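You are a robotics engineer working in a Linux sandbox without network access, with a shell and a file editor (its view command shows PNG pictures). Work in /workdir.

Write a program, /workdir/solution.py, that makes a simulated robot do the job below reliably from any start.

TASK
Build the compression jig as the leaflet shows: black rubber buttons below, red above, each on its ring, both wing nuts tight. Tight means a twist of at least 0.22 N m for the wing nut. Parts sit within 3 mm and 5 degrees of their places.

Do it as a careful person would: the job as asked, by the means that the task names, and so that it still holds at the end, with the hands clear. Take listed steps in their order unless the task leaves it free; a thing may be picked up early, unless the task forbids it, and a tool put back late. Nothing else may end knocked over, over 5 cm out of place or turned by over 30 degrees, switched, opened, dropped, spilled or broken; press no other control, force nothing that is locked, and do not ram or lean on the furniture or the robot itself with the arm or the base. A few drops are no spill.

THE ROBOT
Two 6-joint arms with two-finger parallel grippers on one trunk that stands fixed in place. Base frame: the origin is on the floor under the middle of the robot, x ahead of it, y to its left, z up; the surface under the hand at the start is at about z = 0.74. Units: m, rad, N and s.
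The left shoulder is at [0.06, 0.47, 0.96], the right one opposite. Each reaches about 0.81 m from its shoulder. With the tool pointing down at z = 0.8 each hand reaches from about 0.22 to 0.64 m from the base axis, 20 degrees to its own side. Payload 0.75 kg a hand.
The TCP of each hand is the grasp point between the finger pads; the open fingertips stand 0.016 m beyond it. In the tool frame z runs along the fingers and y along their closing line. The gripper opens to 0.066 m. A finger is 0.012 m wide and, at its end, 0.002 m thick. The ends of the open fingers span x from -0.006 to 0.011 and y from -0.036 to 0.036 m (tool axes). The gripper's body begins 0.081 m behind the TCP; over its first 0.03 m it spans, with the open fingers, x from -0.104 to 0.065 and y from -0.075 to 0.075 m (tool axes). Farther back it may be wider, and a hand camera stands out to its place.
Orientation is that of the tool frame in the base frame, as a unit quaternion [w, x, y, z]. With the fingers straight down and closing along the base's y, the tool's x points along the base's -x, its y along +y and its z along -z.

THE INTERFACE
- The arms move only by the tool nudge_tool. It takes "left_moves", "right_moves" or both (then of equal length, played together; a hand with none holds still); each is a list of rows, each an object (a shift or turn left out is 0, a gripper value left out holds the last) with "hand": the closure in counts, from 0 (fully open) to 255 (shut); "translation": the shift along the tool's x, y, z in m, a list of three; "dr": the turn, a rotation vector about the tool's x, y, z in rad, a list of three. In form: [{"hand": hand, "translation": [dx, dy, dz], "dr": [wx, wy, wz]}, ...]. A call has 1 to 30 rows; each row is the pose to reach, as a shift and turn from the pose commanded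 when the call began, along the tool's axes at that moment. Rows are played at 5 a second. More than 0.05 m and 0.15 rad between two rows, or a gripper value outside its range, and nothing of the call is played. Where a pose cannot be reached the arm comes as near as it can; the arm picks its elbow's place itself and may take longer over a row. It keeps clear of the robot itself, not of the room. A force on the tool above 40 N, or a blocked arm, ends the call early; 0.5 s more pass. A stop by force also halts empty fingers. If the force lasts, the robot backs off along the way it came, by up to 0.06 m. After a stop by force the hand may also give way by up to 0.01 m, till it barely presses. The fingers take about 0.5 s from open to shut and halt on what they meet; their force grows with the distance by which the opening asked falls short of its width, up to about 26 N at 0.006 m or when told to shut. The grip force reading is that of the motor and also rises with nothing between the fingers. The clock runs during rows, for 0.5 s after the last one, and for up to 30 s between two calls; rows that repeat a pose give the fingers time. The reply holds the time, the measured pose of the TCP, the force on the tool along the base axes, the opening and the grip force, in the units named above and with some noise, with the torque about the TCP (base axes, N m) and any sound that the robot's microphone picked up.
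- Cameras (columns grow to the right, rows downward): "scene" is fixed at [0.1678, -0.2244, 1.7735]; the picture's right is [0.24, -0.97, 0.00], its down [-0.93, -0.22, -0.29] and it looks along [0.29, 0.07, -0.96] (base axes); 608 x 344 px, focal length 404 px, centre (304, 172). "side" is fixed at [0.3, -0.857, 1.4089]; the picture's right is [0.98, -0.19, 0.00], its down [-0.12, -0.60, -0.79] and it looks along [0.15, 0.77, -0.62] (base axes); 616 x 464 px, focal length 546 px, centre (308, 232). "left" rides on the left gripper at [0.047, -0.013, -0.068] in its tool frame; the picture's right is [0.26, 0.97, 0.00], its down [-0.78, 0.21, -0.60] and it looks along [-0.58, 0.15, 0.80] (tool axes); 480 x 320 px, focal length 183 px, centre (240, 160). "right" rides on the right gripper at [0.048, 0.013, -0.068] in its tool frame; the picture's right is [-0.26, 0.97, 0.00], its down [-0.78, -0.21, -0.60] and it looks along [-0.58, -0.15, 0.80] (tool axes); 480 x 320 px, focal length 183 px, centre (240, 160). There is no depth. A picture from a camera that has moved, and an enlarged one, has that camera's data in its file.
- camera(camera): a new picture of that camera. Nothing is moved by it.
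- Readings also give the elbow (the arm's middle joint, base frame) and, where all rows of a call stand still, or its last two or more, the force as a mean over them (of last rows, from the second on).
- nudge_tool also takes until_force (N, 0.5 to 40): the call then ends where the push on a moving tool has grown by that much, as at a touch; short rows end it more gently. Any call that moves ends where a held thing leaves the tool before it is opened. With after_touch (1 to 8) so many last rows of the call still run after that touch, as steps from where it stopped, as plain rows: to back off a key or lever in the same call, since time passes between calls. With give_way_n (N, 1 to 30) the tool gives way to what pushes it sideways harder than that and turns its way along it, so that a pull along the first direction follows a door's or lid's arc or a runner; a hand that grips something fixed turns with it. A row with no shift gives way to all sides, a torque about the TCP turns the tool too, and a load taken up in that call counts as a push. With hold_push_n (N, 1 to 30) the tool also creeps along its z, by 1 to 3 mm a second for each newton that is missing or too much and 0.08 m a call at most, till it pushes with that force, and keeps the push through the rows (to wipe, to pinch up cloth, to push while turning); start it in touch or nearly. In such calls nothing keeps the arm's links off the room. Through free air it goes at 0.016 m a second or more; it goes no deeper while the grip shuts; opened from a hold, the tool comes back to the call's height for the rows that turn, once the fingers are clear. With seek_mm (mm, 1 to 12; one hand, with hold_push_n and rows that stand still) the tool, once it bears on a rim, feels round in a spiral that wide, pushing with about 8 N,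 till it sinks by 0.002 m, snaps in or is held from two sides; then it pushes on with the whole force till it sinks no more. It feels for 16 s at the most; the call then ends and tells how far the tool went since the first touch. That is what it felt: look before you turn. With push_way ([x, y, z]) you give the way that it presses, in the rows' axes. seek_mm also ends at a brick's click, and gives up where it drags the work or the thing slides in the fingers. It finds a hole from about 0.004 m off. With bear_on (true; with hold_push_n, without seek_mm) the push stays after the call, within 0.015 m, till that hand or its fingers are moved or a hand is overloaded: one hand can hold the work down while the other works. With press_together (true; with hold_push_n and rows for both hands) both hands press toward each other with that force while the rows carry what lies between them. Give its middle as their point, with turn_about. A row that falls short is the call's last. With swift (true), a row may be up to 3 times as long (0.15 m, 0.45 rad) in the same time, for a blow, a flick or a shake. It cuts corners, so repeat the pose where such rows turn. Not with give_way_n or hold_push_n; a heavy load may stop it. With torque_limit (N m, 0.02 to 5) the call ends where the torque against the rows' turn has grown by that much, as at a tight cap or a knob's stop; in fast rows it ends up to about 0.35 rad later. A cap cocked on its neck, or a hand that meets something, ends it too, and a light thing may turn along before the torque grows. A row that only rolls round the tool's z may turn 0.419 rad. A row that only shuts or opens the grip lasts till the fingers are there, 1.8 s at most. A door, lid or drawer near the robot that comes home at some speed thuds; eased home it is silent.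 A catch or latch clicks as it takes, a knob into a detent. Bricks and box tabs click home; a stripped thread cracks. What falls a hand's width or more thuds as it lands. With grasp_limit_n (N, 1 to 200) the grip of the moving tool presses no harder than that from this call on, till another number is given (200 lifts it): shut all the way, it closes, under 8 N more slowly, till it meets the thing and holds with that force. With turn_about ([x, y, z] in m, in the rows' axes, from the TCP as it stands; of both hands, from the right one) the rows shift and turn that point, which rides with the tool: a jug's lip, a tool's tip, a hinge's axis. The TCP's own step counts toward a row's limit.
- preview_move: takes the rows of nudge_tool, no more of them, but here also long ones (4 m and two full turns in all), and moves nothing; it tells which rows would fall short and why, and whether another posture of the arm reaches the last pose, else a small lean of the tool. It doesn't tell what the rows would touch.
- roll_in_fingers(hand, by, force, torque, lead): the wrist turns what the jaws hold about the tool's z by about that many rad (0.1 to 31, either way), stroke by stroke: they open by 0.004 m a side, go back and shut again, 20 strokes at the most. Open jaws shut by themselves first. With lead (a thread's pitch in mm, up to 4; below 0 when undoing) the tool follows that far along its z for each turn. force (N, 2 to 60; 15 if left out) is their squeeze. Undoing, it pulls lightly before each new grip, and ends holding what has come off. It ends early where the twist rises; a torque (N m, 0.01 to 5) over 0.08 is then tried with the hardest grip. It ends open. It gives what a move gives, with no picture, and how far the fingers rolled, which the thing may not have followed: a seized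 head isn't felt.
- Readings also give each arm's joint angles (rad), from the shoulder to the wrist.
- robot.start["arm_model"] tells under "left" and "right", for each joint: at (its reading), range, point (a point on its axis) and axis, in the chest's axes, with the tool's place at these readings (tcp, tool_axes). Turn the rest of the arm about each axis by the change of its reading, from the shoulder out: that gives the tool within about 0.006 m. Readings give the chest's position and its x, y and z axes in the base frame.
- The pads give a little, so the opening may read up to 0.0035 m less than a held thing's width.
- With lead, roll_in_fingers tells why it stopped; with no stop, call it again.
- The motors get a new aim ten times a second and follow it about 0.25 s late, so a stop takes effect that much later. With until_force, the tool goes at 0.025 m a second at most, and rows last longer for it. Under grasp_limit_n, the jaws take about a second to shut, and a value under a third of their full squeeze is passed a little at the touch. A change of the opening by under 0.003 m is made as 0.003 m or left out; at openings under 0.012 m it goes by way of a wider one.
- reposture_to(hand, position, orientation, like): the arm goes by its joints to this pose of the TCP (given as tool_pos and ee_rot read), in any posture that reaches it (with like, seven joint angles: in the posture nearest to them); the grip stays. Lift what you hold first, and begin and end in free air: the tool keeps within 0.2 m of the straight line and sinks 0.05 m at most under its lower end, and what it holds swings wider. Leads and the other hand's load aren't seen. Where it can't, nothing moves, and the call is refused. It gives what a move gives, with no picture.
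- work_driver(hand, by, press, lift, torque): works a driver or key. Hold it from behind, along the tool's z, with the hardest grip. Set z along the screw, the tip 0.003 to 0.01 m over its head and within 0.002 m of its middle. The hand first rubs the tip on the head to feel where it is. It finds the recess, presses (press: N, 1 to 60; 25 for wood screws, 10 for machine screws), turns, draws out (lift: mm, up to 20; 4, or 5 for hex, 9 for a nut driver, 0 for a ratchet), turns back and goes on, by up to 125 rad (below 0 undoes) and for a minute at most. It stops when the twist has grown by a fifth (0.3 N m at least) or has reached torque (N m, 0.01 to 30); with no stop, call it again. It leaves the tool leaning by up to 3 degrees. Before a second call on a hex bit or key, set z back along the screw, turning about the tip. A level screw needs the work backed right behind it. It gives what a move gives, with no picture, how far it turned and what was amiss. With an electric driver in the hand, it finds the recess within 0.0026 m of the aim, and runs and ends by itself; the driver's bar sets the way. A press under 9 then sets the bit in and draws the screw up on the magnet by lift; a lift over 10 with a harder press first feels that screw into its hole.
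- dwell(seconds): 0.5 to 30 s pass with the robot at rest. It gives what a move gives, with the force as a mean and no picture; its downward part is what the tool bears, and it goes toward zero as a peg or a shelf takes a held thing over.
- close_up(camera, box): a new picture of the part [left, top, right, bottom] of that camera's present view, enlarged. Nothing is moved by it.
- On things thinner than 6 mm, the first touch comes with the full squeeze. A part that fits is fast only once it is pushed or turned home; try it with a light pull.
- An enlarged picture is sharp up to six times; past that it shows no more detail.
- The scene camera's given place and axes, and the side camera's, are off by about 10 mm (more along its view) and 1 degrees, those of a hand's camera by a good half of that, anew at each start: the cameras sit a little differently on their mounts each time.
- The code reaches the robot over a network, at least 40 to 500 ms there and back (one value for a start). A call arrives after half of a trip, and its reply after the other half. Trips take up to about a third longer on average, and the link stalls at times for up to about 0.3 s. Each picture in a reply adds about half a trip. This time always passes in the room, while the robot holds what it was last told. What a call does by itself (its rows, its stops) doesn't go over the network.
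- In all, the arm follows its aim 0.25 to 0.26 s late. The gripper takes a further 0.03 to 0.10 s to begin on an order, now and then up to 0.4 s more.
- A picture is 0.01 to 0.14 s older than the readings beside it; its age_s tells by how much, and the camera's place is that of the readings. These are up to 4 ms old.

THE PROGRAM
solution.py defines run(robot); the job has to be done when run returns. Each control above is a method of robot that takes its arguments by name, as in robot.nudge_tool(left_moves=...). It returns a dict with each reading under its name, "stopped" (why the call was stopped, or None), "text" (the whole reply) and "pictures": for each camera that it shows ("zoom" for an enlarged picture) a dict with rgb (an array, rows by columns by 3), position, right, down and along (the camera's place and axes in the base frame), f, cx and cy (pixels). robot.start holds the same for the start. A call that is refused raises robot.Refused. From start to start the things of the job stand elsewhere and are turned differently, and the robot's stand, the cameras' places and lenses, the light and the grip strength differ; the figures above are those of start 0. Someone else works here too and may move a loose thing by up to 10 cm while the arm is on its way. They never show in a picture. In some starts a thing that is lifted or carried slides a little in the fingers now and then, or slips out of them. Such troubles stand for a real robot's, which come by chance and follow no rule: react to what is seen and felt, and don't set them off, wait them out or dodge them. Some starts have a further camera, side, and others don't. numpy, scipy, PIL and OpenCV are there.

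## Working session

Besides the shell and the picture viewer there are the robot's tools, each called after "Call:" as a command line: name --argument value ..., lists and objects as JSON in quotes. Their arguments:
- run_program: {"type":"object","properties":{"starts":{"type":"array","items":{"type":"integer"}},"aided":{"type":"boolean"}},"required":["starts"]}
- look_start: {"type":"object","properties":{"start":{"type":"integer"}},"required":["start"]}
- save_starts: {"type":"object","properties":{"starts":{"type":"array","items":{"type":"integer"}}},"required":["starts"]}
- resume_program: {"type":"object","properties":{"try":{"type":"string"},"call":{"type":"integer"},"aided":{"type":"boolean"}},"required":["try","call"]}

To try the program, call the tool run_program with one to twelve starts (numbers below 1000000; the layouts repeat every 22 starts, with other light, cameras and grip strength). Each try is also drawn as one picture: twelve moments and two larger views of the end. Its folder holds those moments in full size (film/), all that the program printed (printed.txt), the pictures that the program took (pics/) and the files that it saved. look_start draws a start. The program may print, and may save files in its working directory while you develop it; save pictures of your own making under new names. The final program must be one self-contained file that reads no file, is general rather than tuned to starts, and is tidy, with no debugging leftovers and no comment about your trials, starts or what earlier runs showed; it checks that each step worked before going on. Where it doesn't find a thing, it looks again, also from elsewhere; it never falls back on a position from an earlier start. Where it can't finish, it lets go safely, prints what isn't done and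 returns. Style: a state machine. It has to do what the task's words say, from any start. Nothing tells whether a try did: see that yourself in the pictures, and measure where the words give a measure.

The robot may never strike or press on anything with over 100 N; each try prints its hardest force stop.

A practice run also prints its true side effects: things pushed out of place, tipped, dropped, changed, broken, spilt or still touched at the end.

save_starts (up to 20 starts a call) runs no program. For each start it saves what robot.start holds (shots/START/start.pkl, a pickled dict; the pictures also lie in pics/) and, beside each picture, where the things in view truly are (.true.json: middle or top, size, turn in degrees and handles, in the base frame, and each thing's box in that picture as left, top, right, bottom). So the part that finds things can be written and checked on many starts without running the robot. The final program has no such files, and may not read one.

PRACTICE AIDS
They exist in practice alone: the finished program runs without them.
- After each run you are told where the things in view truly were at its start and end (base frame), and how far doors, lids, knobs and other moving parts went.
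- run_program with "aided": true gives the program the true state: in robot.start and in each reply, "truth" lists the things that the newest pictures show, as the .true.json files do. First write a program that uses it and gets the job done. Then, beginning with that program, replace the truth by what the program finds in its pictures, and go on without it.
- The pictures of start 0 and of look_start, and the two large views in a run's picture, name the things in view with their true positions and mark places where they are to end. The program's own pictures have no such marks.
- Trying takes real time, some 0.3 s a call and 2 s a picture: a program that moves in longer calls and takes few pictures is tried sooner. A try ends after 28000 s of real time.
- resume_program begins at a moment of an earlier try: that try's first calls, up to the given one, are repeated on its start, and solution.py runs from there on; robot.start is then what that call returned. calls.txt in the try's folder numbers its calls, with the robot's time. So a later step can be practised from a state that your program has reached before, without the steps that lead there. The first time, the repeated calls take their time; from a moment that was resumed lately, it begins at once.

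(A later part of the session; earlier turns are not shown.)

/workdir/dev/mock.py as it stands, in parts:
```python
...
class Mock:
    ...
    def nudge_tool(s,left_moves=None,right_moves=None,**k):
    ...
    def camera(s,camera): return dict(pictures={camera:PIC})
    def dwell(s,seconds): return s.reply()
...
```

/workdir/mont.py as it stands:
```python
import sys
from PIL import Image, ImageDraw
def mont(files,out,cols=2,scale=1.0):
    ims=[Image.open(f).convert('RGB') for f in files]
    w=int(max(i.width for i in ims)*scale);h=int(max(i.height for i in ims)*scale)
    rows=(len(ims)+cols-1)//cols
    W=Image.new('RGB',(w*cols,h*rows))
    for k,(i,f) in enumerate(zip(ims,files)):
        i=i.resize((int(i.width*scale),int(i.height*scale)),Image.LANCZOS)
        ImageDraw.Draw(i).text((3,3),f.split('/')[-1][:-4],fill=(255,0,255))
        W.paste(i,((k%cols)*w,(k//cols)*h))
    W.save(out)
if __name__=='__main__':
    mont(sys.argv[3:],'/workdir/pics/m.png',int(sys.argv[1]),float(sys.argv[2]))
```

View /workdir/pics/m.png

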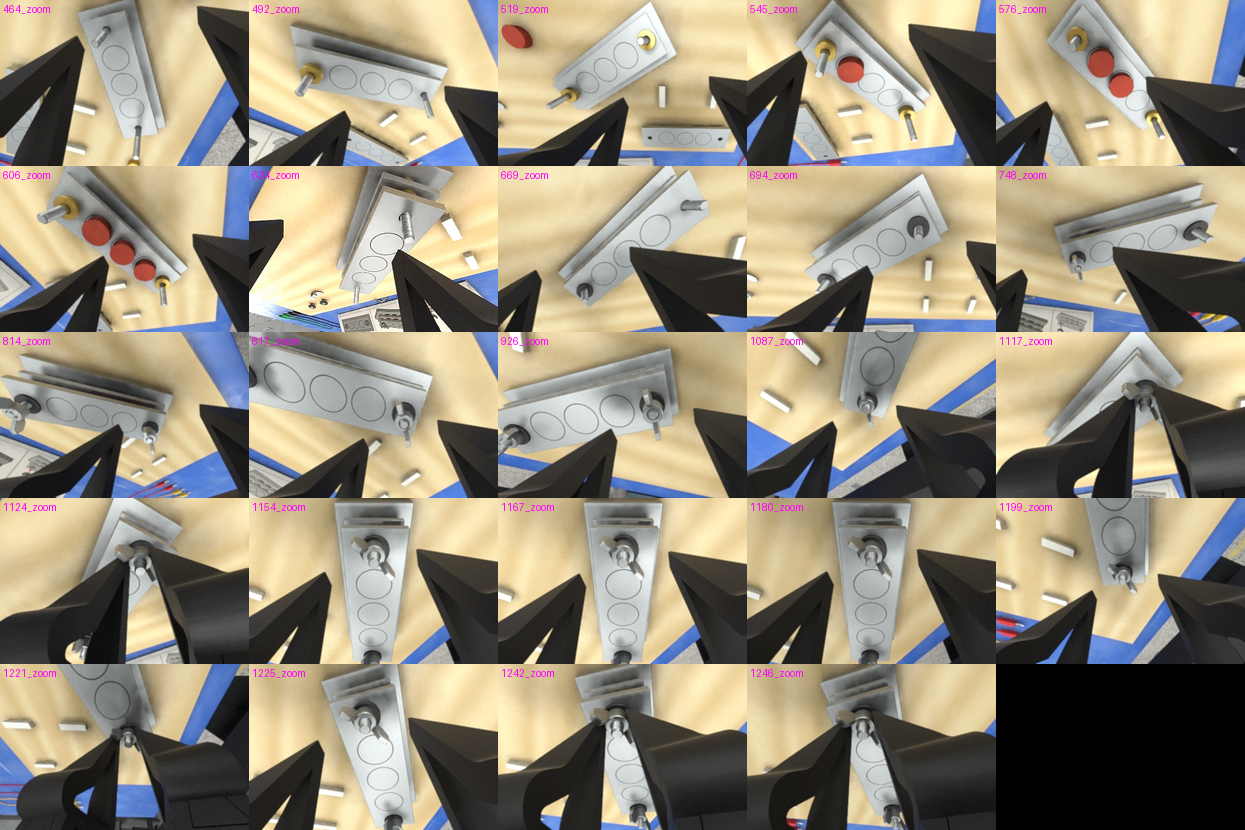

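```bash
cd /workdir; ls -l --time-style=full-iso runs/032_start131/calls.txt runs/032_start115/calls.txt runs/032_start131/solution.py runs/032_start120/calls.txt | cut -c25-; awk '$1>=985' runs/032_start131/calls.txt | awk '{printf "%s:%s%s ", $1, int($2), ($4=="nudge_tool"?"":"("substr($4,1,3)")")}'; echo; cat > dev/watch.py <<'E'
import numpy as np
def run(robot):
    for k in range(9):
        r = robot.camera(camera='scene'); t = r.get('truth') or []
        B = [x for x in t if x['name'].startswith('compression')]
        if B:
            a = np.radians(B[0]['yaw']); R = np.array([[np.cos(a), np.sin(a)], [-np.sin(a), np.cos(a)]])
            print(round(r['time']), ' '.join('%s%s' % (x['name'][:3], (R @ (np.array(x['centre'][:2]) - B[0]['centre'][:2]) * 1e3).round(1).tolist()) for x in t if x['name'][:3] in ('red', 'bla')).replace(', ', ','))
        robot.dwell(seconds=12)
E
```

```text
  80134 1970-01-01 00:00:00.000000000 +0000 runs/032_start115/calls.txt
  22953 1970-01-01 00:00:00.000000000 +0000 runs/032_start120/calls.txt
  27247 1970-01-01 00:00:00.000000000 +0000 runs/032_start131/calls.txt
 124812 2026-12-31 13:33:01.080924315 +0000 runs/032_start131/solution.py
985:1595(clo) 986:1597 987:1599 988:1602 989:1603 990:1604 991:1605 992:1606 993:1607 994:1608 995:1609 996:1610 997:1610 998:1611 999:1612 1000:1613 1001:1614 1002:1615 1003:1618 1004:1618(clo) 1005:1620 1006:1622 1007:1623 1008:1626 1009:1627 1010:1628 1011:1629 1012:1630 1013:1631 1014:1632 1015:1633 1016:1634 1017:1635 1018:1636 1019:1637 1020:1637 1021:1638 1022:1639 1023:1640 1024:1641 1025:1643 1026:1648 1027:1648(clo) 1028:1649(clo) 1029:1651 1030:1651(clo) 1031:1653 1032:1656 1033:1657 1034:1658 1035:1659 1036:1660 1037:1661 1038:1662 1039:1663 1040:1664 1041:1665 1042:1666 1043:1666 1044:1667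 1045:1668 1046:1669 1047:1670 1048:1671 1049:1672 1050:1673 1051:1673(clo) 1052:1674 1053:1675 1054:1676 1055:1677 1056:1677(clo) 1057:1678 1058:1679 1059:1680 1060:1681 1061:1682 1062:1683 1063:1683(clo) 1064:1684 1065:1685 1066:1687 1067:1688 1068:1691 1069:1691(clo) 1070:1694 1071:1695 1072:1697 1073:1700 1074:1701 1075:1702 1076:1703 1077:1704 1078:1705 1079:1706 1080:1707 1081:1707(clo) 1082:1708 1083:1709 1084:1710 1085:1711 1086:1711(clo) 1087:1712 1088:1713 1089:1713(clo) 1090:1715 1091:1717 1092:1719 1093:1719(clo) 1094:1720(clo) 1095:1722 1096:1723 1097:1729 1098:1729(cam) 1099:1729(clo) 1100:1729(clo) 1101:1730(clo) 1102:1730(clo) 1103:1730(clo) 1104:1730(clo) 1105:1743 1106:1743(clo) 1107:1743(clo) 1108:1745 1109:1747 1110:1752 1111:1752(cam) 1112:1753(clo) 1113:1753(clo) 1114:1753(clo) 1115:1753(clo) 1116:1754(clo) 1117:1754(clo) 1118:1766 1119:1766(clo) 1120:1766(clo) 1121:1769 1122:1770(clo) 1123:1772 1124:1775 1125:1775 1126:1777 1127:1778 1128:1780 1129:1781 1130:1783 1131:1784 1132:1784(clo) 1133:1785 1134:1785(clo) 1135:1786 1136:1789 1137:1791 1138:1791(clo) 1139:1791(clo) 1140:1794 1141:1795(clo) 1142:1797 1143:1798 1144:1801 1145:1802 1146:1803 1147:1804 1148:1805 1149:1806 1150:1807 1151:1808 1152:1809 1153:1811 1154:1812 1155:1812(clo) 1156:1814 1157:1815 1158:1816 1159:1817 1160:1817(clo) 1161:1818 1162:1821 1163:1823 1164:1823(clo) 1165:1823(clo) 1166:1827 1167:1827(clo) 1168:1829 1169:1830 1170:1833 1171:1834 1172:1835 1173:1836 1174:1837 1175:1838 1176:1839 1177:1840 1178:1841 1179:1842 1180:1844 1181:1844(clo) 1182:1846 1183:1846 1184:1847(clo) 1185:1848 1186:1850 1187:1855 
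```

```bash
cd /workdir; cp dev/watch.py solution.py
```

```text
(no output)
```

Call:
resume_program --try "032_start131" --call 1067 --aided true

```text
start 131: the program crashed; ended at 1689 s after 1 calls; force stops 0; side effects: none; picture: runs/033_start131/film.png
truly, at the start (base frame, m): compression jig base middle [0.441, -0.16, 0.79], turned 106.0 degrees; brass spacer middle [0.257, -0.238, 0.757], turned 89.0 degrees; brass spacer middle [0.308, 0.09, 0.757], turned 174.0 degrees; black rubber button middle [0.307, -0.349, 0.758], turned 145.0 degrees; black rubber button middle [0.448, -0.526, 0.758], turned -53.0 degrees; black rubber button middle [0.248, -0.413, 0.758], turned -14.0 degrees; pressure plate middle [0.415, 0.04, 0.766], turned -90.0 degrees; brass spacer middle [0.319, 0.151, 0.757], turned 136.0 degrees; brass spacer middle [0.287, 0.035, 0.757], turned 111.0 degrees; red rubber button middle [0.326, -0.211, 0.758], turned -168.0 degrees; red rubber button middle [0.395, -0.414, 0.758], turned 152.0 degrees; red rubber button middle [0.34, -0.503, 0.758], turned 130.0 degrees; pressure plate middle [0.5, 0.04, 0.766], turned -90.0 degrees; thick washer middle [0.48, -0.35, 0.762], turned -90.0 degrees; thick washer middle [0.48, -0.41, 0.762], turned -90.0 degrees; wing nut middle [0.436, -0.329, 0.76], turned 90.0 degrees
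truly, at the end (base frame, m): compression jig base middle [0.363, -0.083, 0.79], turned 118.0 degrees; brass spacer middle [0.33, -0.022, 0.789], turned 101.0 degrees; brass spacer middle [0.396, -0.145, 0.789], turned 141.0 degrees; black rubber button middle [0.363, -0.083, 0.77], turned 128.0 degrees; black rubber button middle [0.379, -0.114, 0.77], turned -58.0 degrees; black rubber button middle [0.35, -0.05, 0.77], turned 88.0 degrees; pressure plate middle [0.363, -0.084, 0.78], turned 118.0 degrees; brass spacer middle [0.33, -0.021, 0.769], turned 142.0 degrees; brass spacer middle [0.395, -0.145, 0.769], turned 110.0 degrees; red rubber button middle [0.379, -0.115, 0.79], turned -96.0 degrees; red rubber button middle [0.346, -0.051, 0.79], turned -166.0 degrees; red rubber button middle [0.364, -0.083, 0.79], turned -172.0 degrees; pressure plate middle [0.363, -0.084, 0.8], turned -62.0 degrees; thick washer middle [0.331, -0.021, 0.807], turned -78.0 degrees; thick washer middle [0.395, -0.145, 0.806], turned -69.0 degrees; wing nut middle [0.396, -0.145, 0.818], turned -16.0 degrees
Traceback (most recent call last):
  File "solution.py", line 8, in run
    print(round(r['time']), ' '.join('%s%s' % (x['name'][:3], (R @ (np.array(x['centre'][:2]) - B[0]['centre'][:2]) * 1e3).round(1).tolist()) for x in t if x['name'][:3] in ('red', 'bla')).replace(', ', ','))
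                ~^^^^^^^^
KeyError: 'time'
```

```bash
cd /workdir; cp clean_v1.py solution.py
```

```text
(no output)
```

```bash
cd /workdir; sed -i "s/round(r\['time'\])/k*12/" dev/watch.py; cp dev/watch.py solution.py
```

```text
(no output)
```

Call:
resume_program --try "032_start131" --call 1067 --aided true

```text
start 131: the program ran to its end; ended at 1805 s after 18 calls; force stops 0; side effects: none; picture: runs/034_start131/film.png
truly, at the start (base frame, m): compression jig base middle [0.441, -0.16, 0.79], turned 106.0 degrees; brass spacer middle [0.257, -0.238, 0.757], turned 89.0 degrees; brass spacer middle [0.308, 0.09, 0.757], turned 174.0 degrees; black rubber button middle [0.307, -0.349, 0.758], turned 145.0 degrees; black rubber button middle [0.448, -0.526, 0.758], turned -53.0 degrees; black rubber button middle [0.248, -0.413, 0.758], turned -14.0 degrees; pressure plate middle [0.415, 0.04, 0.766], turned -90.0 degrees; brass spacer middle [0.319, 0.151, 0.757], turned 136.0 degrees; brass spacer middle [0.287, 0.035, 0.757], turned 111.0 degrees; red rubber button middle [0.326, -0.211, 0.758], turned -168.0 degrees; red rubber button middle [0.395, -0.414, 0.758], turned 152.0 degrees; red rubber button middle [0.34, -0.503, 0.758], turned 130.0 degrees; pressure plate middle [0.5, 0.04, 0.766], turned -90.0 degrees; thick washer middle [0.48, -0.35, 0.762], turned -90.0 degrees; thick washer middle [0.48, -0.41, 0.762], turned -90.0 degrees; wing nut middle [0.436, -0.329, 0.76], turned 90.0 degrees
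truly, at the end (base frame, m): compression jig base middle [0.363, -0.083, 0.79], turned 118.0 degrees; pressure plate middle [0.363, -0.084, 0.78], turned 118.0 degrees; pressure plate middle [0.363, -0.084, 0.8], turned -62.0 degrees; thick washer middle [0.331, -0.021, 0.807], turned -78.0 degrees; thick washer middle [0.395, -0.145, 0.806], turned -69.0 degrees; wing nut middle [0.396, -0.145, 0.818], turned -16.0 degrees; wing nut middle [0.33, -0.022, 0.819], turned 10.0 degrees; compression jig kit board middle [0.395, -0.19, 0.752], turned -90.0 degrees; red banana plug middle [0.502, 0.195, 0.746], turned -90.0 degrees; red banana plug middle [0.502, 0.235, 0.746], turned -90.0 degrees; yellow banana plug middle [0.502, 0.28, 0.746], turned -90.0 degrees; yellow banana plug middle [0.502, 0.32, 0.746], turned -90.0 degrees; red test lead middle [0.656, 0.215, 0.743]; leaflet middle [0.696, -0.235, 0.873], turned -86.0 degrees
0 red[180.2,-253.2] red[215.5,-272.0] red[125.6,-398.6]
12 red[180.2,-253.2] red[215.5,-272.0] red[125.6,-398.6]
24 red[180.2,-253.2] red[215.5,-272.0] red[125.6,-398.6]
36 red[180.2,-253.2] red[215.5,-272.0] red[125.6,-398.6]
48 red[180.2,-253.2] red[215.5,-272.0] red[125.6,-398.6]
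60 red[180.2,-253.2] red[215.5,-272.0] red[125.6,-398.6]
72 red[180.2,-253.2] red[215.5,-272.0] red[125.6,-398.6]
84 red[180.2,-253.2] red[215.5,-272.0] red[125.6,-398.6]
96 red[180.2,-253.2] red[215.5,-272.0] red[125.6,-398.6]
```

```bash
cd /workdir; cp clean_v1.py solution.py
```

```text
(no output)
```

```bash
cd /workdir; cat > dev/watch.py <<'E'
import numpy as np
def show(robot, k):
    t = []
    for c in ('right', 'scene'):
        t += robot.camera(camera=c).get('truth') or []
    B = [x for x in t if x['name'].startswith('compression jig base')]
    a = np.radians(B[0]['yaw']); R = np.array([[np.cos(a), np.sin(a)], [-np.sin(a), np.cos(a)]])
    print(k, ' '.join(sorted({'%s%s' % (x['name'][:3], (R @ (np.array(x['centre'][:2]) - B[0]['centre'][:2]) * 1e3).round(1).tolist()) for x in t if 'rubber' in x['name']})).replace(', ', ','), len(t))
def run(robot):
    show(robot, -1)
    robot.nudge_tool(right_moves=[dict(translation=[0, 0, -0.03]), dict(translation=[0, 0, -0.06])])
    for k in range(6):
        show(robot, k * 20)
        robot.dwell(seconds=20)
    raise SystemExit(1)
E
cp dev/watch.py solution.py
```

```text
(no output)
```

Call:
resume_program --try "032_start131" --call 1067 --aided true

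```text
start 131: the program crashed; ended at 1818 s after 21 calls; force stops 0; side effects: none; picture: runs/035_start131/film.png
truly, at the start (base frame, m): compression jig base middle [0.441, -0.16, 0.79], turned 106.0 degrees; brass spacer middle [0.257, -0.238, 0.757], turned 89.0 degrees; brass spacer middle [0.308, 0.09, 0.757], turned 174.0 degrees; black rubber button middle [0.307, -0.349, 0.758], turned 145.0 degrees; black rubber button middle [0.448, -0.526, 0.758], turned -53.0 degrees; black rubber button middle [0.248, -0.413, 0.758], turned -14.0 degrees; pressure plate middle [0.415, 0.04, 0.766], turned -90.0 degrees; brass spacer middle [0.319, 0.151, 0.757], turned 136.0 degrees; brass spacer middle [0.287, 0.035, 0.757], turned 111.0 degrees; red rubber button middle [0.326, -0.211, 0.758], turned -168.0 degrees; red rubber button middle [0.395, -0.414, 0.758], turned 152.0 degrees; red rubber button middle [0.34, -0.503, 0.758], turned 130.0 degrees; pressure plate middle [0.5, 0.04, 0.766], turned -90.0 degrees; thick washer middle [0.48, -0.35, 0.762], turned -90.0 degrees; thick washer middle [0.48, -0.41, 0.762], turned -90.0 degrees; wing nut middle [0.436, -0.329, 0.76], turned 90.0 degrees
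truly, at the end (base frame, m): compression jig base middle [0.363, -0.083, 0.79], turned 118.0 degrees; pressure plate middle [0.363, -0.084, 0.78], turned 118.0 degrees; pressure plate middle [0.363, -0.084, 0.8], turned -62.0 degrees; thick washer middle [0.331, -0.021, 0.807], turned -78.0 degrees; thick washer middle [0.395, -0.145, 0.806], turned -69.0 degrees; wing nut middle [0.396, -0.145, 0.818], turned -16.0 degrees; wing nut middle [0.33, -0.022, 0.819], turned 10.0 degrees; compression jig kit board middle [0.395, -0.19, 0.752], turned -90.0 degrees; red banana plug middle [0.502, 0.195, 0.746], turned -90.0 degrees; red banana plug middle [0.502, 0.235, 0.746], turned -90.0 degrees; yellow banana plug middle [0.502, 0.28, 0.746], turned -90.0 degrees; yellow banana plug middle [0.502, 0.32, 0.746], turned -90.0 degrees; leaflet middle [0.696, -0.235, 0.873], turned -86.0 degrees; red test lead middle [0.656, 0.215, 0.743]
-1  28
0  28
20  28
40  28
60  28
80  28
100  28
```

```bash
cd /workdir; cp clean_v1.py solution.py
```

```text
(no output)
```

```bash
cd /workdir; P=runs/032_start125/pics; ls $P | grep png | sed 's/_zoom.png//;s/.png//' | sort -n | tr '\n' ' ' | cut -c1-2000; echo; grep -n "reposture\|camera" runs/032_start125/calls.txt | cut -d: -f2 | tr '\n' ';' | cut -c1-900; grep -c . runs/032_start125/calls.txt; grep -i -m3 "stop" runs/032_start125/calls.txt
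```

```text
000_left 000_right 000_scene 000_side 001_left 002_right 009_scene 010 011 012 013 014 015 020 022 025 026 028 031 033 035 038 045 047 049 050 053 055 058 060 063 065 075 078 085 099 101 112 116 126 128 129 133 140 145 146 151 153 158_scene 159 160 161 162 163 164 167 173 175 176 180 184 190 191 193 201 203 204 207 211 216 217 219 230 232 233 236 242 246 247 248 250 261 263 264 267 269 274 275 276 277 280 287 290 291 294 298 300 304 305 307 315 317 318 321 325 331 332 334 342 344 345 348 353 358 359 364 372 374 375 378 384 389 390 392 400 402 403 406 411 415 416 417 419 425 427 428 431 433 438 439 440 442 448 450 451 454 457 463 467 468 469 470 472 480 482 483 486 488 493 494 495 497 503 505 506 509 512 516 517 518 519 523 533 536 537 551_scene 552 553 554 555 556 557 560 561 581_scene 582 583 584 585 586 587 590 591 594 596 598 602 603 608 615 617 618 621 626 631 632 635 641 643 644 647 651 653 658 659 661 669 672 678 686 688 689 692 697 702 707 708 710 712 722_scene 723 724 725 726 727 728 730 732 747_scene 748 749 750 751 752 753 755 757 765 767 773 775 783 786 792 800 802 803 806 813 819 824 829 834 835 837 838 840 849 859 869 878 888 898 907 917 936 937 939 949 959 971 982 993 1002 1013 1025 1034 1043 1064 1087 1088 1090 1108 1129 1130 1132 1151 1159 1160 1162 1173 1179 1184 1189 1194 1199 1203 1204 1206 1217 1220 1224 1225 1227 1241 1245 1246 1249 1267 

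1 0.1 s camera;2 0.2 s camera;3 1.0 s reposture_to;5 7.4 s reposture_to;7 11.8 s camera;132 223.0 s camera;500 750.6 s reposture_to;503 762.0 s camera;529 809.8 s reposture_to;532 821.2 s camera;669 1057.8 s camera;694 1110.0 s camera;
1208
```

View /workdir/runs/032_start125/film.png

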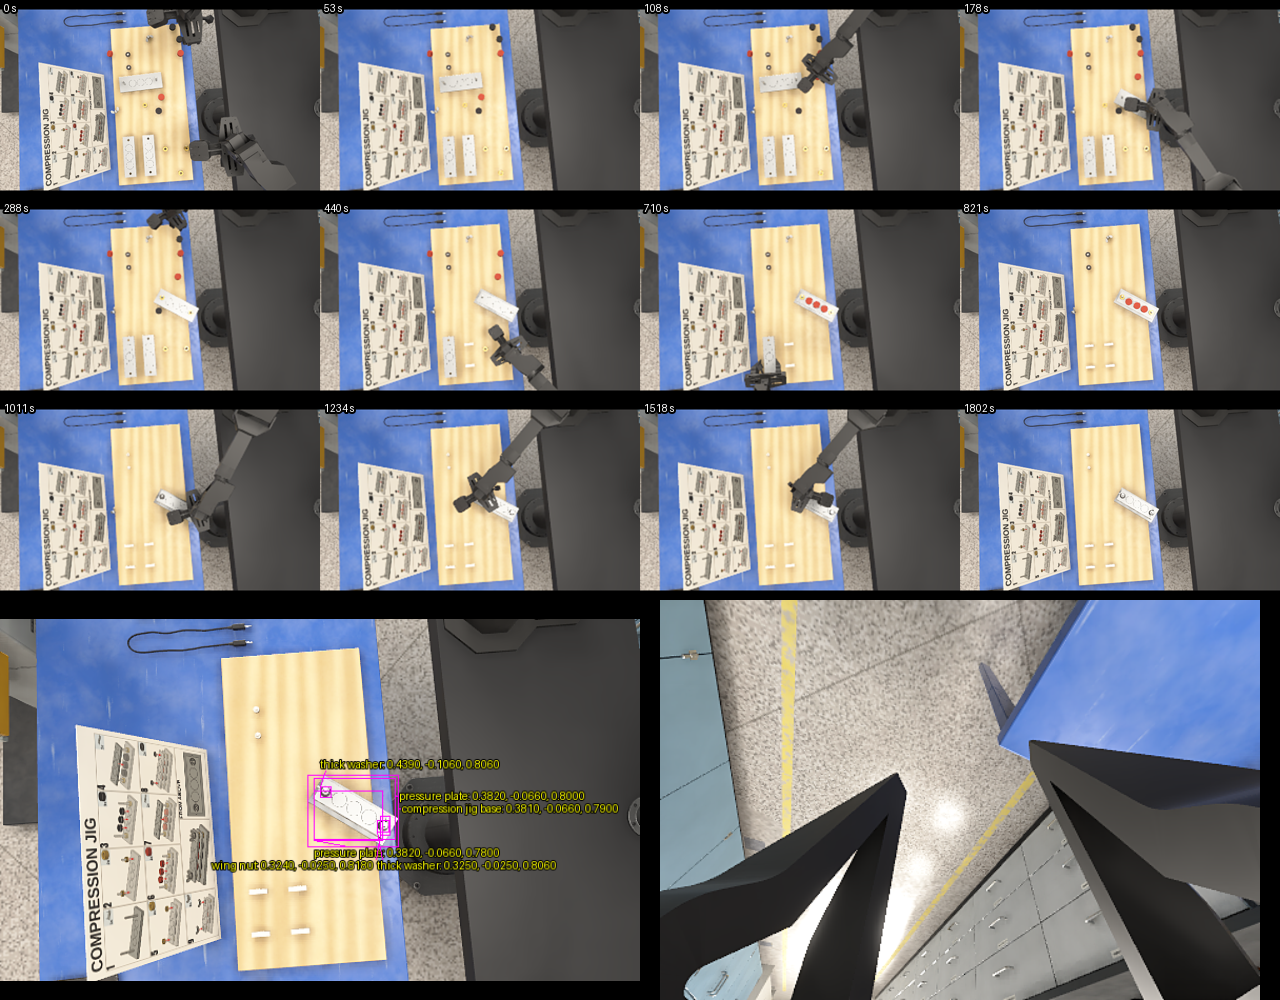

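```bash
cd /workdir; P=runs/032_start125/pics; python mont.py 5 0.52 $(for n in 517 518 519 523 533 536 537 560 561 590 591 594 596 598 602 603 608; do echo $P/${n}_zoom.png; done) $P/551_scene.png $P/552_zoom.png $P/553_zoom.png $P/582_zoom.png $P/583_zoom.png; awk '$1>=478 && $1<=550' runs/032_start125/calls.txt | awk '{printf "%s:%s%s ", $1, int($2), ($4=="nudge_tool"?"":"("substr($4,1,3)")")}'; for n in 523 533 536 537 560 561 590 591 594; do echo $n $(cut -c1-150 $P/${n}_zoom.json); done
```

```text
478:713 479:714 480:715 481:717 482:719 483:720 484:721 485:723 486:723(clo) 487:730 488:735 489:735(clo) 490:735(clo) 491:737 492:738 493:741 494:742 495:743 496:744 497:746 498:748 499:749 500:750(rep) 501:757 502:761 503:762(cam) 504:762(clo) 505:762(clo) 506:762(clo) 507:762(clo) 508:762(clo) 509:762(clo) 510:779 511:785 512:785(clo) 513:785(clo) 514:786 515:788 516:790 517:791 518:793 519:795 520:797 521:798 522:800 523:801 524:802 525:803 526:805 527:806 528:809 529:809(rep) 530:816 531:821 532:821(cam) 533:821(clo) 534:821(clo) 535:821(clo) 536:821(clo) 537:821(clo) 538:821(clo) 539:839 540:842 541:842(clo) 542:842(clo) 543:844 544:845 545:845(clo) 546:848 547:848(clo) 548:850 549:850(clo) 550:852 523 {"position": [0.6128, 0.1464, 0.8987], "right": [-0.9724, -0.1873, 0.1395], "down": [-0.1644, 0.9733, 0.1604], "along": [-0.1657, 0.133, -0.9771], "f"
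533 {"position": [0.611, 0.1391, 0.8816], "right": [-0.9671, -0.2022, 0.1543], "down": [-0.1774, 0.9709, 0.1608], "along": [-0.1824, 0.1282, -0.9749], "f"
536 {"position": [0.3966, -0.1178, 0.9419], "right": [-0.3375, -0.9372, 0.0879], "down": [-0.9282, 0.3468, 0.135], "along": [-0.1571, -0.036, -0.987], "f"
537 {"position": [0.3966, -0.1177, 0.9417], "right": [-0.3376, -0.9372, 0.0877], "down": [-0.9281, 0.3469, 0.1352], "along": [-0.1572, -0.0357, -0.9869],
560 {"position": [0.3951, -0.1184, 0.9457], "right": [-0.338, -0.9373, 0.0846], "down": [-0.9279, 0.3469, 0.1363], "along": [-0.1572, -0.0325, -0.9871], "
561 {"position": [0.3951, -0.1184, 0.9457], "right": [-0.338, -0.9373, 0.0846], "down": [-0.9279, 0.3469, 0.1363], "along": [-0.1572, -0.0325, -0.9871], "
590 {"position": [0.428, -0.0086, 0.9707], "right": [-0.3398, -0.9382, 0.0667], "down": [-0.9101, 0.3458, 0.2283], "along": [-0.2372, 0.0168, -0.9713], "f
591 {"position": [0.428, -0.0086, 0.9707], "right": [-0.34, -0.9381, 0.0666], "down": [-0.91, 0.346, 0.2282], "along": [-0.2371, 0.0169, -0.9713], "f": 29
594 {"position": [0.401, -0.0532, 0.9276], "right": [-0.3323, -0.9385, 0.0941], "down": [-0.9123, 0.3451, 0.2205], "along": [-0.2394, -0.0126, -0.9709], "
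```

View /workdir/pics/m.png

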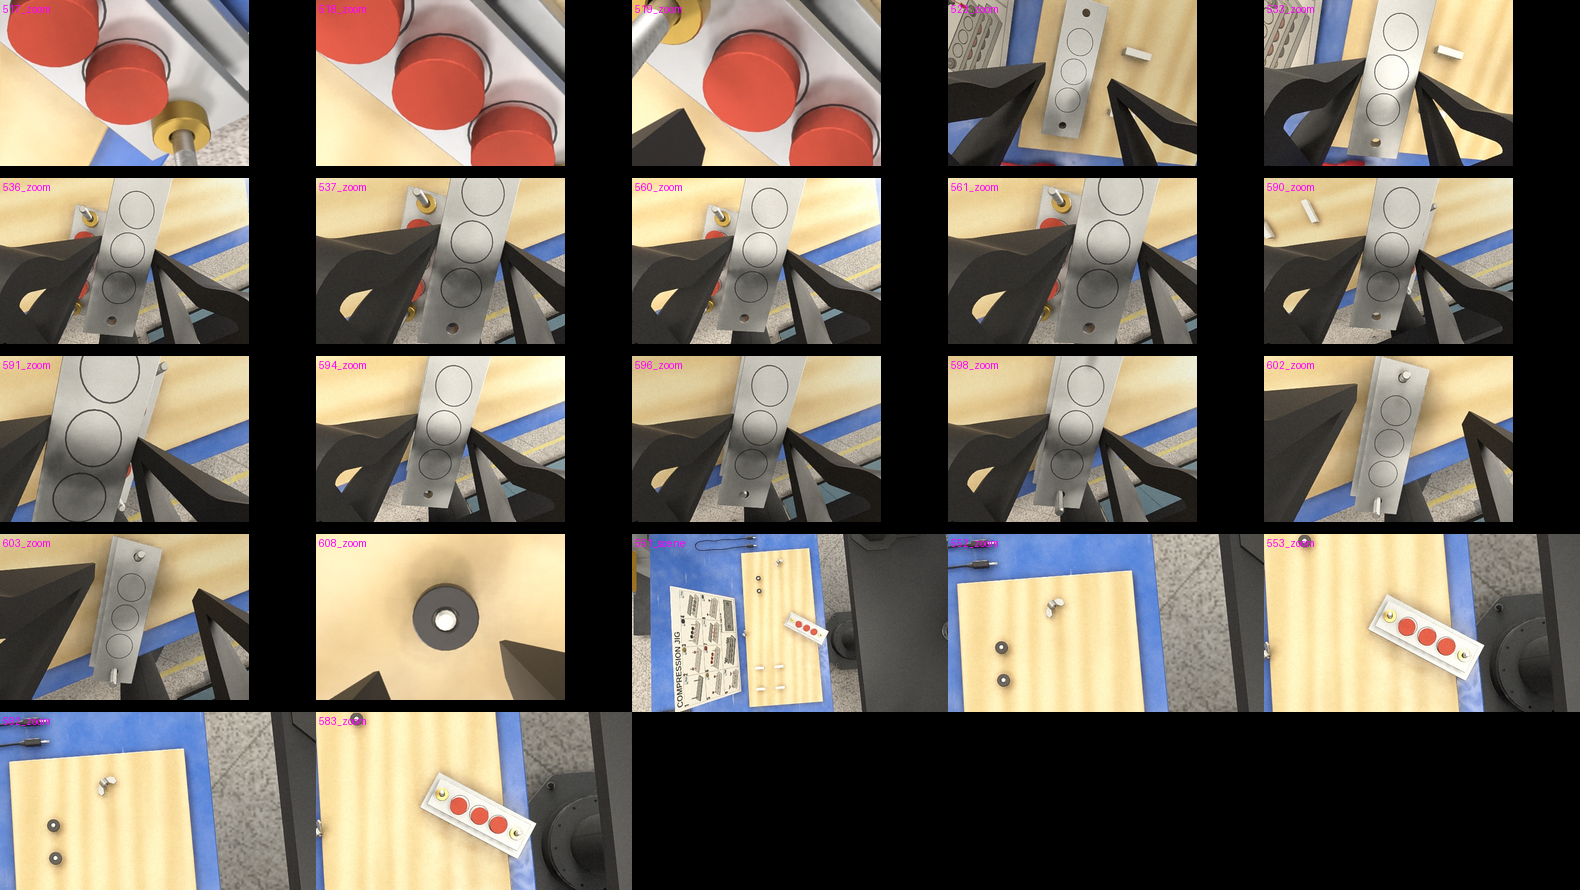

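```bash
cd /workdir; sed -n 60,295p src/30_view.py
```

```text
    @staticmethod
    def box(length, width, low, high, middle=0.0):
        corners = np.array([[1, 1], [-1, 1], [-1, -1], [1, -1]]) * [length / 2, width / 2] + [middle, 0]
        return Block(np.c_[corners, [low] * 4], np.c_[corners, [high] * 4])

    def edges(self, eye, spacing):
        return np.vstack([straight(a, b, spacing) for a, b in self.lines])

    def hides(self, eye, points):
        slope = (points - eye) @ self.faces[:, :3].T + 1e-15
        crossing = -(self.faces[:, :3] @ eye + self.faces[:, 3] + SKIN) / slope
        return np.where(slope < 0, crossing, 0).max(1) < np.where(slope > 0, crossing, 1).min(1).clip(None, 1)


class Shape:
    """Solids, with circles drawn on them (centre, radius, whether a dark line) and loose lines."""

    def __init__(self, solids, circles=(), lines=()):
        self.solids, self.circles, self.lines = solids, circles, lines
        self.corners = np.vstack([s.corners for s in solids] + [np.array(line) for line in lines])
        self.radius = norm(self.corners, axis=1).max()

    def hides(self, eye, points):
        hidden = np.zeros(len(points), bool)
        for solid in self.solids:
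            hidden |= solid.hides(eye, points)
        return hidden

    def outline(self, eye, spacing):
        """Rows of point, tangent and dark-line flag for all the edges that the eye can see."""
        found = [(s.edges(eye, spacing), 0) for s in self.solids]
        found += [(straight(a, b, spacing), 0) for a, b in self.lines]
        found += [(circle(np.array(c) * MM, r * MM, spacing), dark) for c, r, dark in self.circles]
        rows = np.vstack([np.c_[edge, np.full(len(edge), dark)] for edge, dark in found])
        return rows[~self.hides(eye, rows[:, :3])]


def finger_shapes(width):
    """The fingers at this opening: the edges that the hand camera sees, and solids that hide things."""
    lines, solids = [], []
    for mirror in (np.array([1, 1, 1]), np.array([1, -1, 1])):
        y = width / MM / 2 + 0.44
        near, far = np.array([-1.6, y, 15.05]), np.array([8.4, y, 15.05])
        outer = far + [0, 1.6, 0]
        chain = [near + 50 * np.array([-.363, .101, -1]), near, far, outer, outer + 34 * np.array([.191, .462, -1])]
        lines += [(a * mirror * MM, b * mirror * MM) for a, b in zip(chain, chain[1:])]
        tip = np.array([[-2.3, y - 0.8, 15.6], [9.1, y - 0.8, 15.6], [9.1, y + 2.4, 15.6], [-2.3, y + 2.4, 15.6]])
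        root = np.array([[-25, y + 5, -45], [21, y + 5, -45], [21, y + 31, -45], [-25, y + 31, -45]])
        solids.append(Block(tip * mirror, root * mirror))
    return Shape([], lines=lines), Shape(solids)


# ---------------------------------------------------------------- pictures

def zoom_box(wide, centre, radius):
    """The part of a camera's whole picture that holds a ball, given in the camera's frame."""
    rows, columns = wide["rgb"].shape[:2]
    depth = max(centre[2], 0.02)
    u, v = wide["f"] * centre[:2] / depth + [wide["cx"], wide["cy"]]
    half = np.clip(wide["f"] * radius * norm(centre) / depth ** 2, rows / 11, rows / 2)
    wide_half = half * columns / rows
    u, v = np.clip(u, wide_half, columns - wide_half), np.clip(v, half, rows - half)
    return [int(u - wide_half), int(v - half), int(u + wide_half), int(v + half)]


def sample(image, pixels):
    flat = pixels.astype(np.float32).reshape(len(pixels), -1, 2)
    values = cv2.remap(image, flat[..., 0], flat[..., 1], cv2.INTER_LINEAR, borderMode=cv2.BORDER_REPLICATE)
    return values.reshape(pixels.shape[:-1] + image.shape[2:])


class View:
    """A picture, the pose of its camera and the things (shape, pose) that may hide others in it."""

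    def __init__(self, picture, camera, blockers=()):
        self.rgb, self.camera, self.blockers = picture["rgb"], camera, list(blockers)
        self.f, self.centre = picture["f"], np.array([picture["cx"], picture["cy"]]) - 0.5
        self.size = np.array(self.rgb.shape[1::-1])
        self.log = cv2.GaussianBlur(np.log(self.rgb.astype(np.float32) + 25), (0, 0), 0.7)
        self.maps = {}

    @property
    def eye(self):
        return self.camera[:3, 3]

    def pixels(self, points):
        local = (points - self.eye) @ self.camera[:3, :3]
        return local[..., :2] / np.maximum(local[..., 2:], 1e-3) * self.f + self.centre

    def ray(self, pixel):
        return self.camera[:3, :3] @ np.r_[(pixel - self.centre) / self.f, 1]

    def pixel_size(self, point):
        return max((point - self.eye) @ self.camera[:3, 2], 0.03) / self.f

    def hit(self, pixel, level):
        """Where the ray through a pixel meets a level plane."""
        ray = self.ray(pixel)
        return self.eye + ray * (level - self.eye[2]) / ray[2]

    def inside(self, pixels, border=3):
        return ((pixels > border) & (pixels < self.size - 1 - border)).all(-1)

    def hidden(self, points, others=()):
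        hidden = np.zeros(len(points), bool)
        for shape, T in self.blockers + list(others):
            back = inv(T)
            hidden |= shape.hides(carry(back, self.eye), carry(back, points))
        return hidden

    def outline(self, shape, T, others=(), gap=5):
        """The visible edges of a shape: points on it, their pixels, normals and dark-line flags."""
        spacing = max(gap * self.pixel_size(T[:3, 3]), shape.radius / 40)
        rows = shape.outline(carry(inv(T), self.eye), spacing)
        points = carry(T, rows[:, :3])
        pixels = self.pixels(points)
        along = unit(self.pixels(points + 1e-4 * rows[:, 3:6] @ T[:3, :3].T) - pixels)
        keep = self.inside(pixels) & ~self.hidden(points, others)
        return rows[keep, :3], pixels[keep], (along[:, ::-1] * [1, -1])[keep], rows[keep, 6] > 0

    def share_seen(self, shape, T, others):
        """The share of a shape's outline that is in the picture and not hidden."""
        points = carry(T, shape.outline(carry(inv(T), self.eye), shape.radius / 5)[:, :3])
        return np.mean(self.inside(self.pixels(points), 15) & ~self.hidden(points, others))

    def nearest_edges(self, pixels, normals, dark, reach):
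        """For each pixel the offset along its normal to the best edge nearby, and whether there is one."""
        offsets = np.arange(-2 * np.ceil(reach) - 4, 2 * np.ceil(reach) + 5) / 2
        strip = sample(self.log, pixels[:, None] + normals[:, None] * offsets[:, None])
        grey = strip.mean(-1)
        line = 2 * np.maximum(np.minimum(grey[:, 8:], grey[:, :-8]) - grey[:, 4:-4], 0)
        strength = np.where(dark[:, None], line, norm(strip[:, 6:-2] - strip[:, 2:-6], axis=-1))
        offsets = offsets[4:-4]
        peaks = np.zeros_like(strength)
        middle = strength[:, 1:-1]
        peaks[:, 1:-1] = middle * (middle >= strength[:, 2:]) * (middle >= strength[:, :-2])
        best = (np.sqrt(peaks) * np.exp(-0.5 * (offsets / (0.8 * reach)) ** 2)).argmax(1)
        top = peaks[np.arange(len(best)), best]
        weights = np.maximum(strength - 0.6 * top[:, None], 0) * (abs(offsets - offsets[best, None]) < 1.6)
        return (weights * offsets).sum(1) / (weights.sum(1) + 1e-9), top > 0.05

    def edge_maps(self, shrink):
        """How much like an edge each place looks, for eight directions of the normal."""
        if shrink not in self.maps:
            small = cv2.GaussianBlur(self.log, (0, 0), 0.4 * shrink)[::shrink, ::shrink]
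            dy, dx = np.gradient(small, axis=(0, 1))
            maps = np.array([norm(dx * np.cos(a) + dy * np.sin(a), axis=-1) for a in np.arange(8) * PI / 8])
            maps = np.maximum(maps - 1.2 * np.roll(maps, 4, 0), 0).astype(np.float32)
            self.maps[shrink] = np.array([cv2.GaussianBlur(m / (m + 0.06), (0, 0), 0.7) for m in maps])
        return self.maps[shrink]

    def search(self, shape, guesses, reach, others=(), level=True, shrink=None):
        """Slides each guessed pose over the picture by up to reach (m); returns (score, pose), best first."""
        size = self.pixel_size(guesses[0][:3, 3])
        shrink = shrink or int(np.clip(shape.radius / size / 22, 1, 4))
        span = int(min(reach / size, 400) / shrink) + 1
        maps = np.pad(self.edge_maps(shrink), ((0, 0), (span, span + 1), (span, span + 1)), constant_values=0.08)
        found = []
        for T in guesses:
            _, pixels, normals, _ = self.outline(shape, T, others, gap=2 * shrink + 1)
            if len(pixels) < 12:
                continue
            bins = np.round(np.arctan2(normals[:, 1], normals[:, 0]) / PI * 8).astype(int) % 8
            votes = sum(maps[k, v:v + 2 * span + 1, u:u + 2 * span + 1]
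                        for k, (u, v) in zip(bins, np.round(pixels / shrink).astype(int)))
            v, u = np.unravel_index(votes.argmax(), votes.shape)
            to_thing = T[:3, 3] - self.eye
            ray = self.ray(self.pixels(T[:3, 3]) + shrink * (np.array([u, v]) - span))
            way = UP if level else self.camera[:3, 2]
            if (to_thing @ way) * (ray @ way) > 0:
                found.append((votes.max() / (len(pixels) + 15),
                              shifted(T, ray * (to_thing @ way) / (ray @ way) - to_thing)))
        return sorted(found, key=lambda entry: -entry[0])


class Fit:
    """The pose at which a shape's edges lie best on the edges in some views.

    sights holds (view, shape, other things); spread says how far (m, rad) the pose may stray from anchor.
    """

    def __init__(self, sights, start, spread, anchor=None, reaches=(8, 5, 3, 2)):
        anchor = start if anchor is None else anchor
        self.task = sights, spread, anchor
        prior = np.diag(1 / np.asarray(spread, float) ** 2)
        self.pose, self.support, self.count, self.information = start, 0.0, 0, np.zeros((6, 6))
        for reach in reaches:
            matches = [m for m in (self.match(*sight, reach) for sight in sights) if m]
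            if not matches:
                return
            found = np.concatenate([m[4] for m in matches])
            for _ in range(3):
                miss, J = map(np.concatenate, zip(*[self.misses(*m[:4]) for m in matches]))
                weights = found / (1 + (miss / (0.22 * reach)) ** 2) * min(1, 40 * len(matches) / len(miss)) / 0.16
                self.information = J.T @ (J * weights[:, None])
                pull = J.T @ (weights * miss) + prior @ difference(self.pose, anchor)
                self.pose = twisted(self.pose, -np.linalg.solve(self.information + prior, pull))
            self.count = len(miss)
            tolerance = max(1.2, 0.25 * MM / sights[0][0].pixel_size(self.pose[:3, 3]))
            self.support = float(np.mean(found * np.clip(1.5 - 0.75 * abs(miss) / tolerance, 0, 1)))

    @property
    def trust(self):
        """The share of the shape's edges that were found, marked down where few of them are in view."""
        return self.support * self.count / (self.count + 6)

    @property
    def evidence(self):
        """For weighing poses against each other: one that hides its edges gains nothing by it."""
        return self.count * (self.support - 0.4)

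    def shaken(self):
        """This fit, or a better one close by: a fit may lock on the wrong one of two close edges."""
        sights, spread, anchor = self.task
        size, best = sights[0][1].radius, self
        jolts = np.diag(np.minimum([1.5 * MM] * 3 + [3 * MM / size] * 3, spread))[[0, 1, 3, 4, 5]]
        for _ in range(2):
            if 0.3 < best.trust < 0.8:
                starts = [twisted(best.pose, jolt) for jolt in np.vstack([np.zeros(6), jolts, -jolts])]
                best = max([best] + [Fit(sights, T, spread, anchor, (6, 4, 3, 2)) for T in starts],
                           key=lambda fit: fit.evidence)
        return best

    def match(self, view, shape, others, reach):
        points, pixels, normals, dark = view.outline(shape, self.pose, others)
        if len(points) < 8:
            return None
        offsets, found = view.nearest_edges(pixels, normals, dark, reach)
        return view, points, pixels + normals * offsets[:, None], normals, found

    def misses(self, view, points, targets, normals):
        arms = points @ self.pose[:3, :3].T
        local = (arms + self.pose[:3, 3] - view.eye) @ view.camera[:3, :3]
        flat = local[:, :2] / local[:, 2:]
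        slope = np.c_[normals, -(normals * flat).sum(1)] * view.f / local[:, 2:] @ view.camera[:3, :3].T
        return ((flat * view.f + view.centre - targets) * normals).sum(1), np.c_[slope, np.cross(arms, slope)]
```

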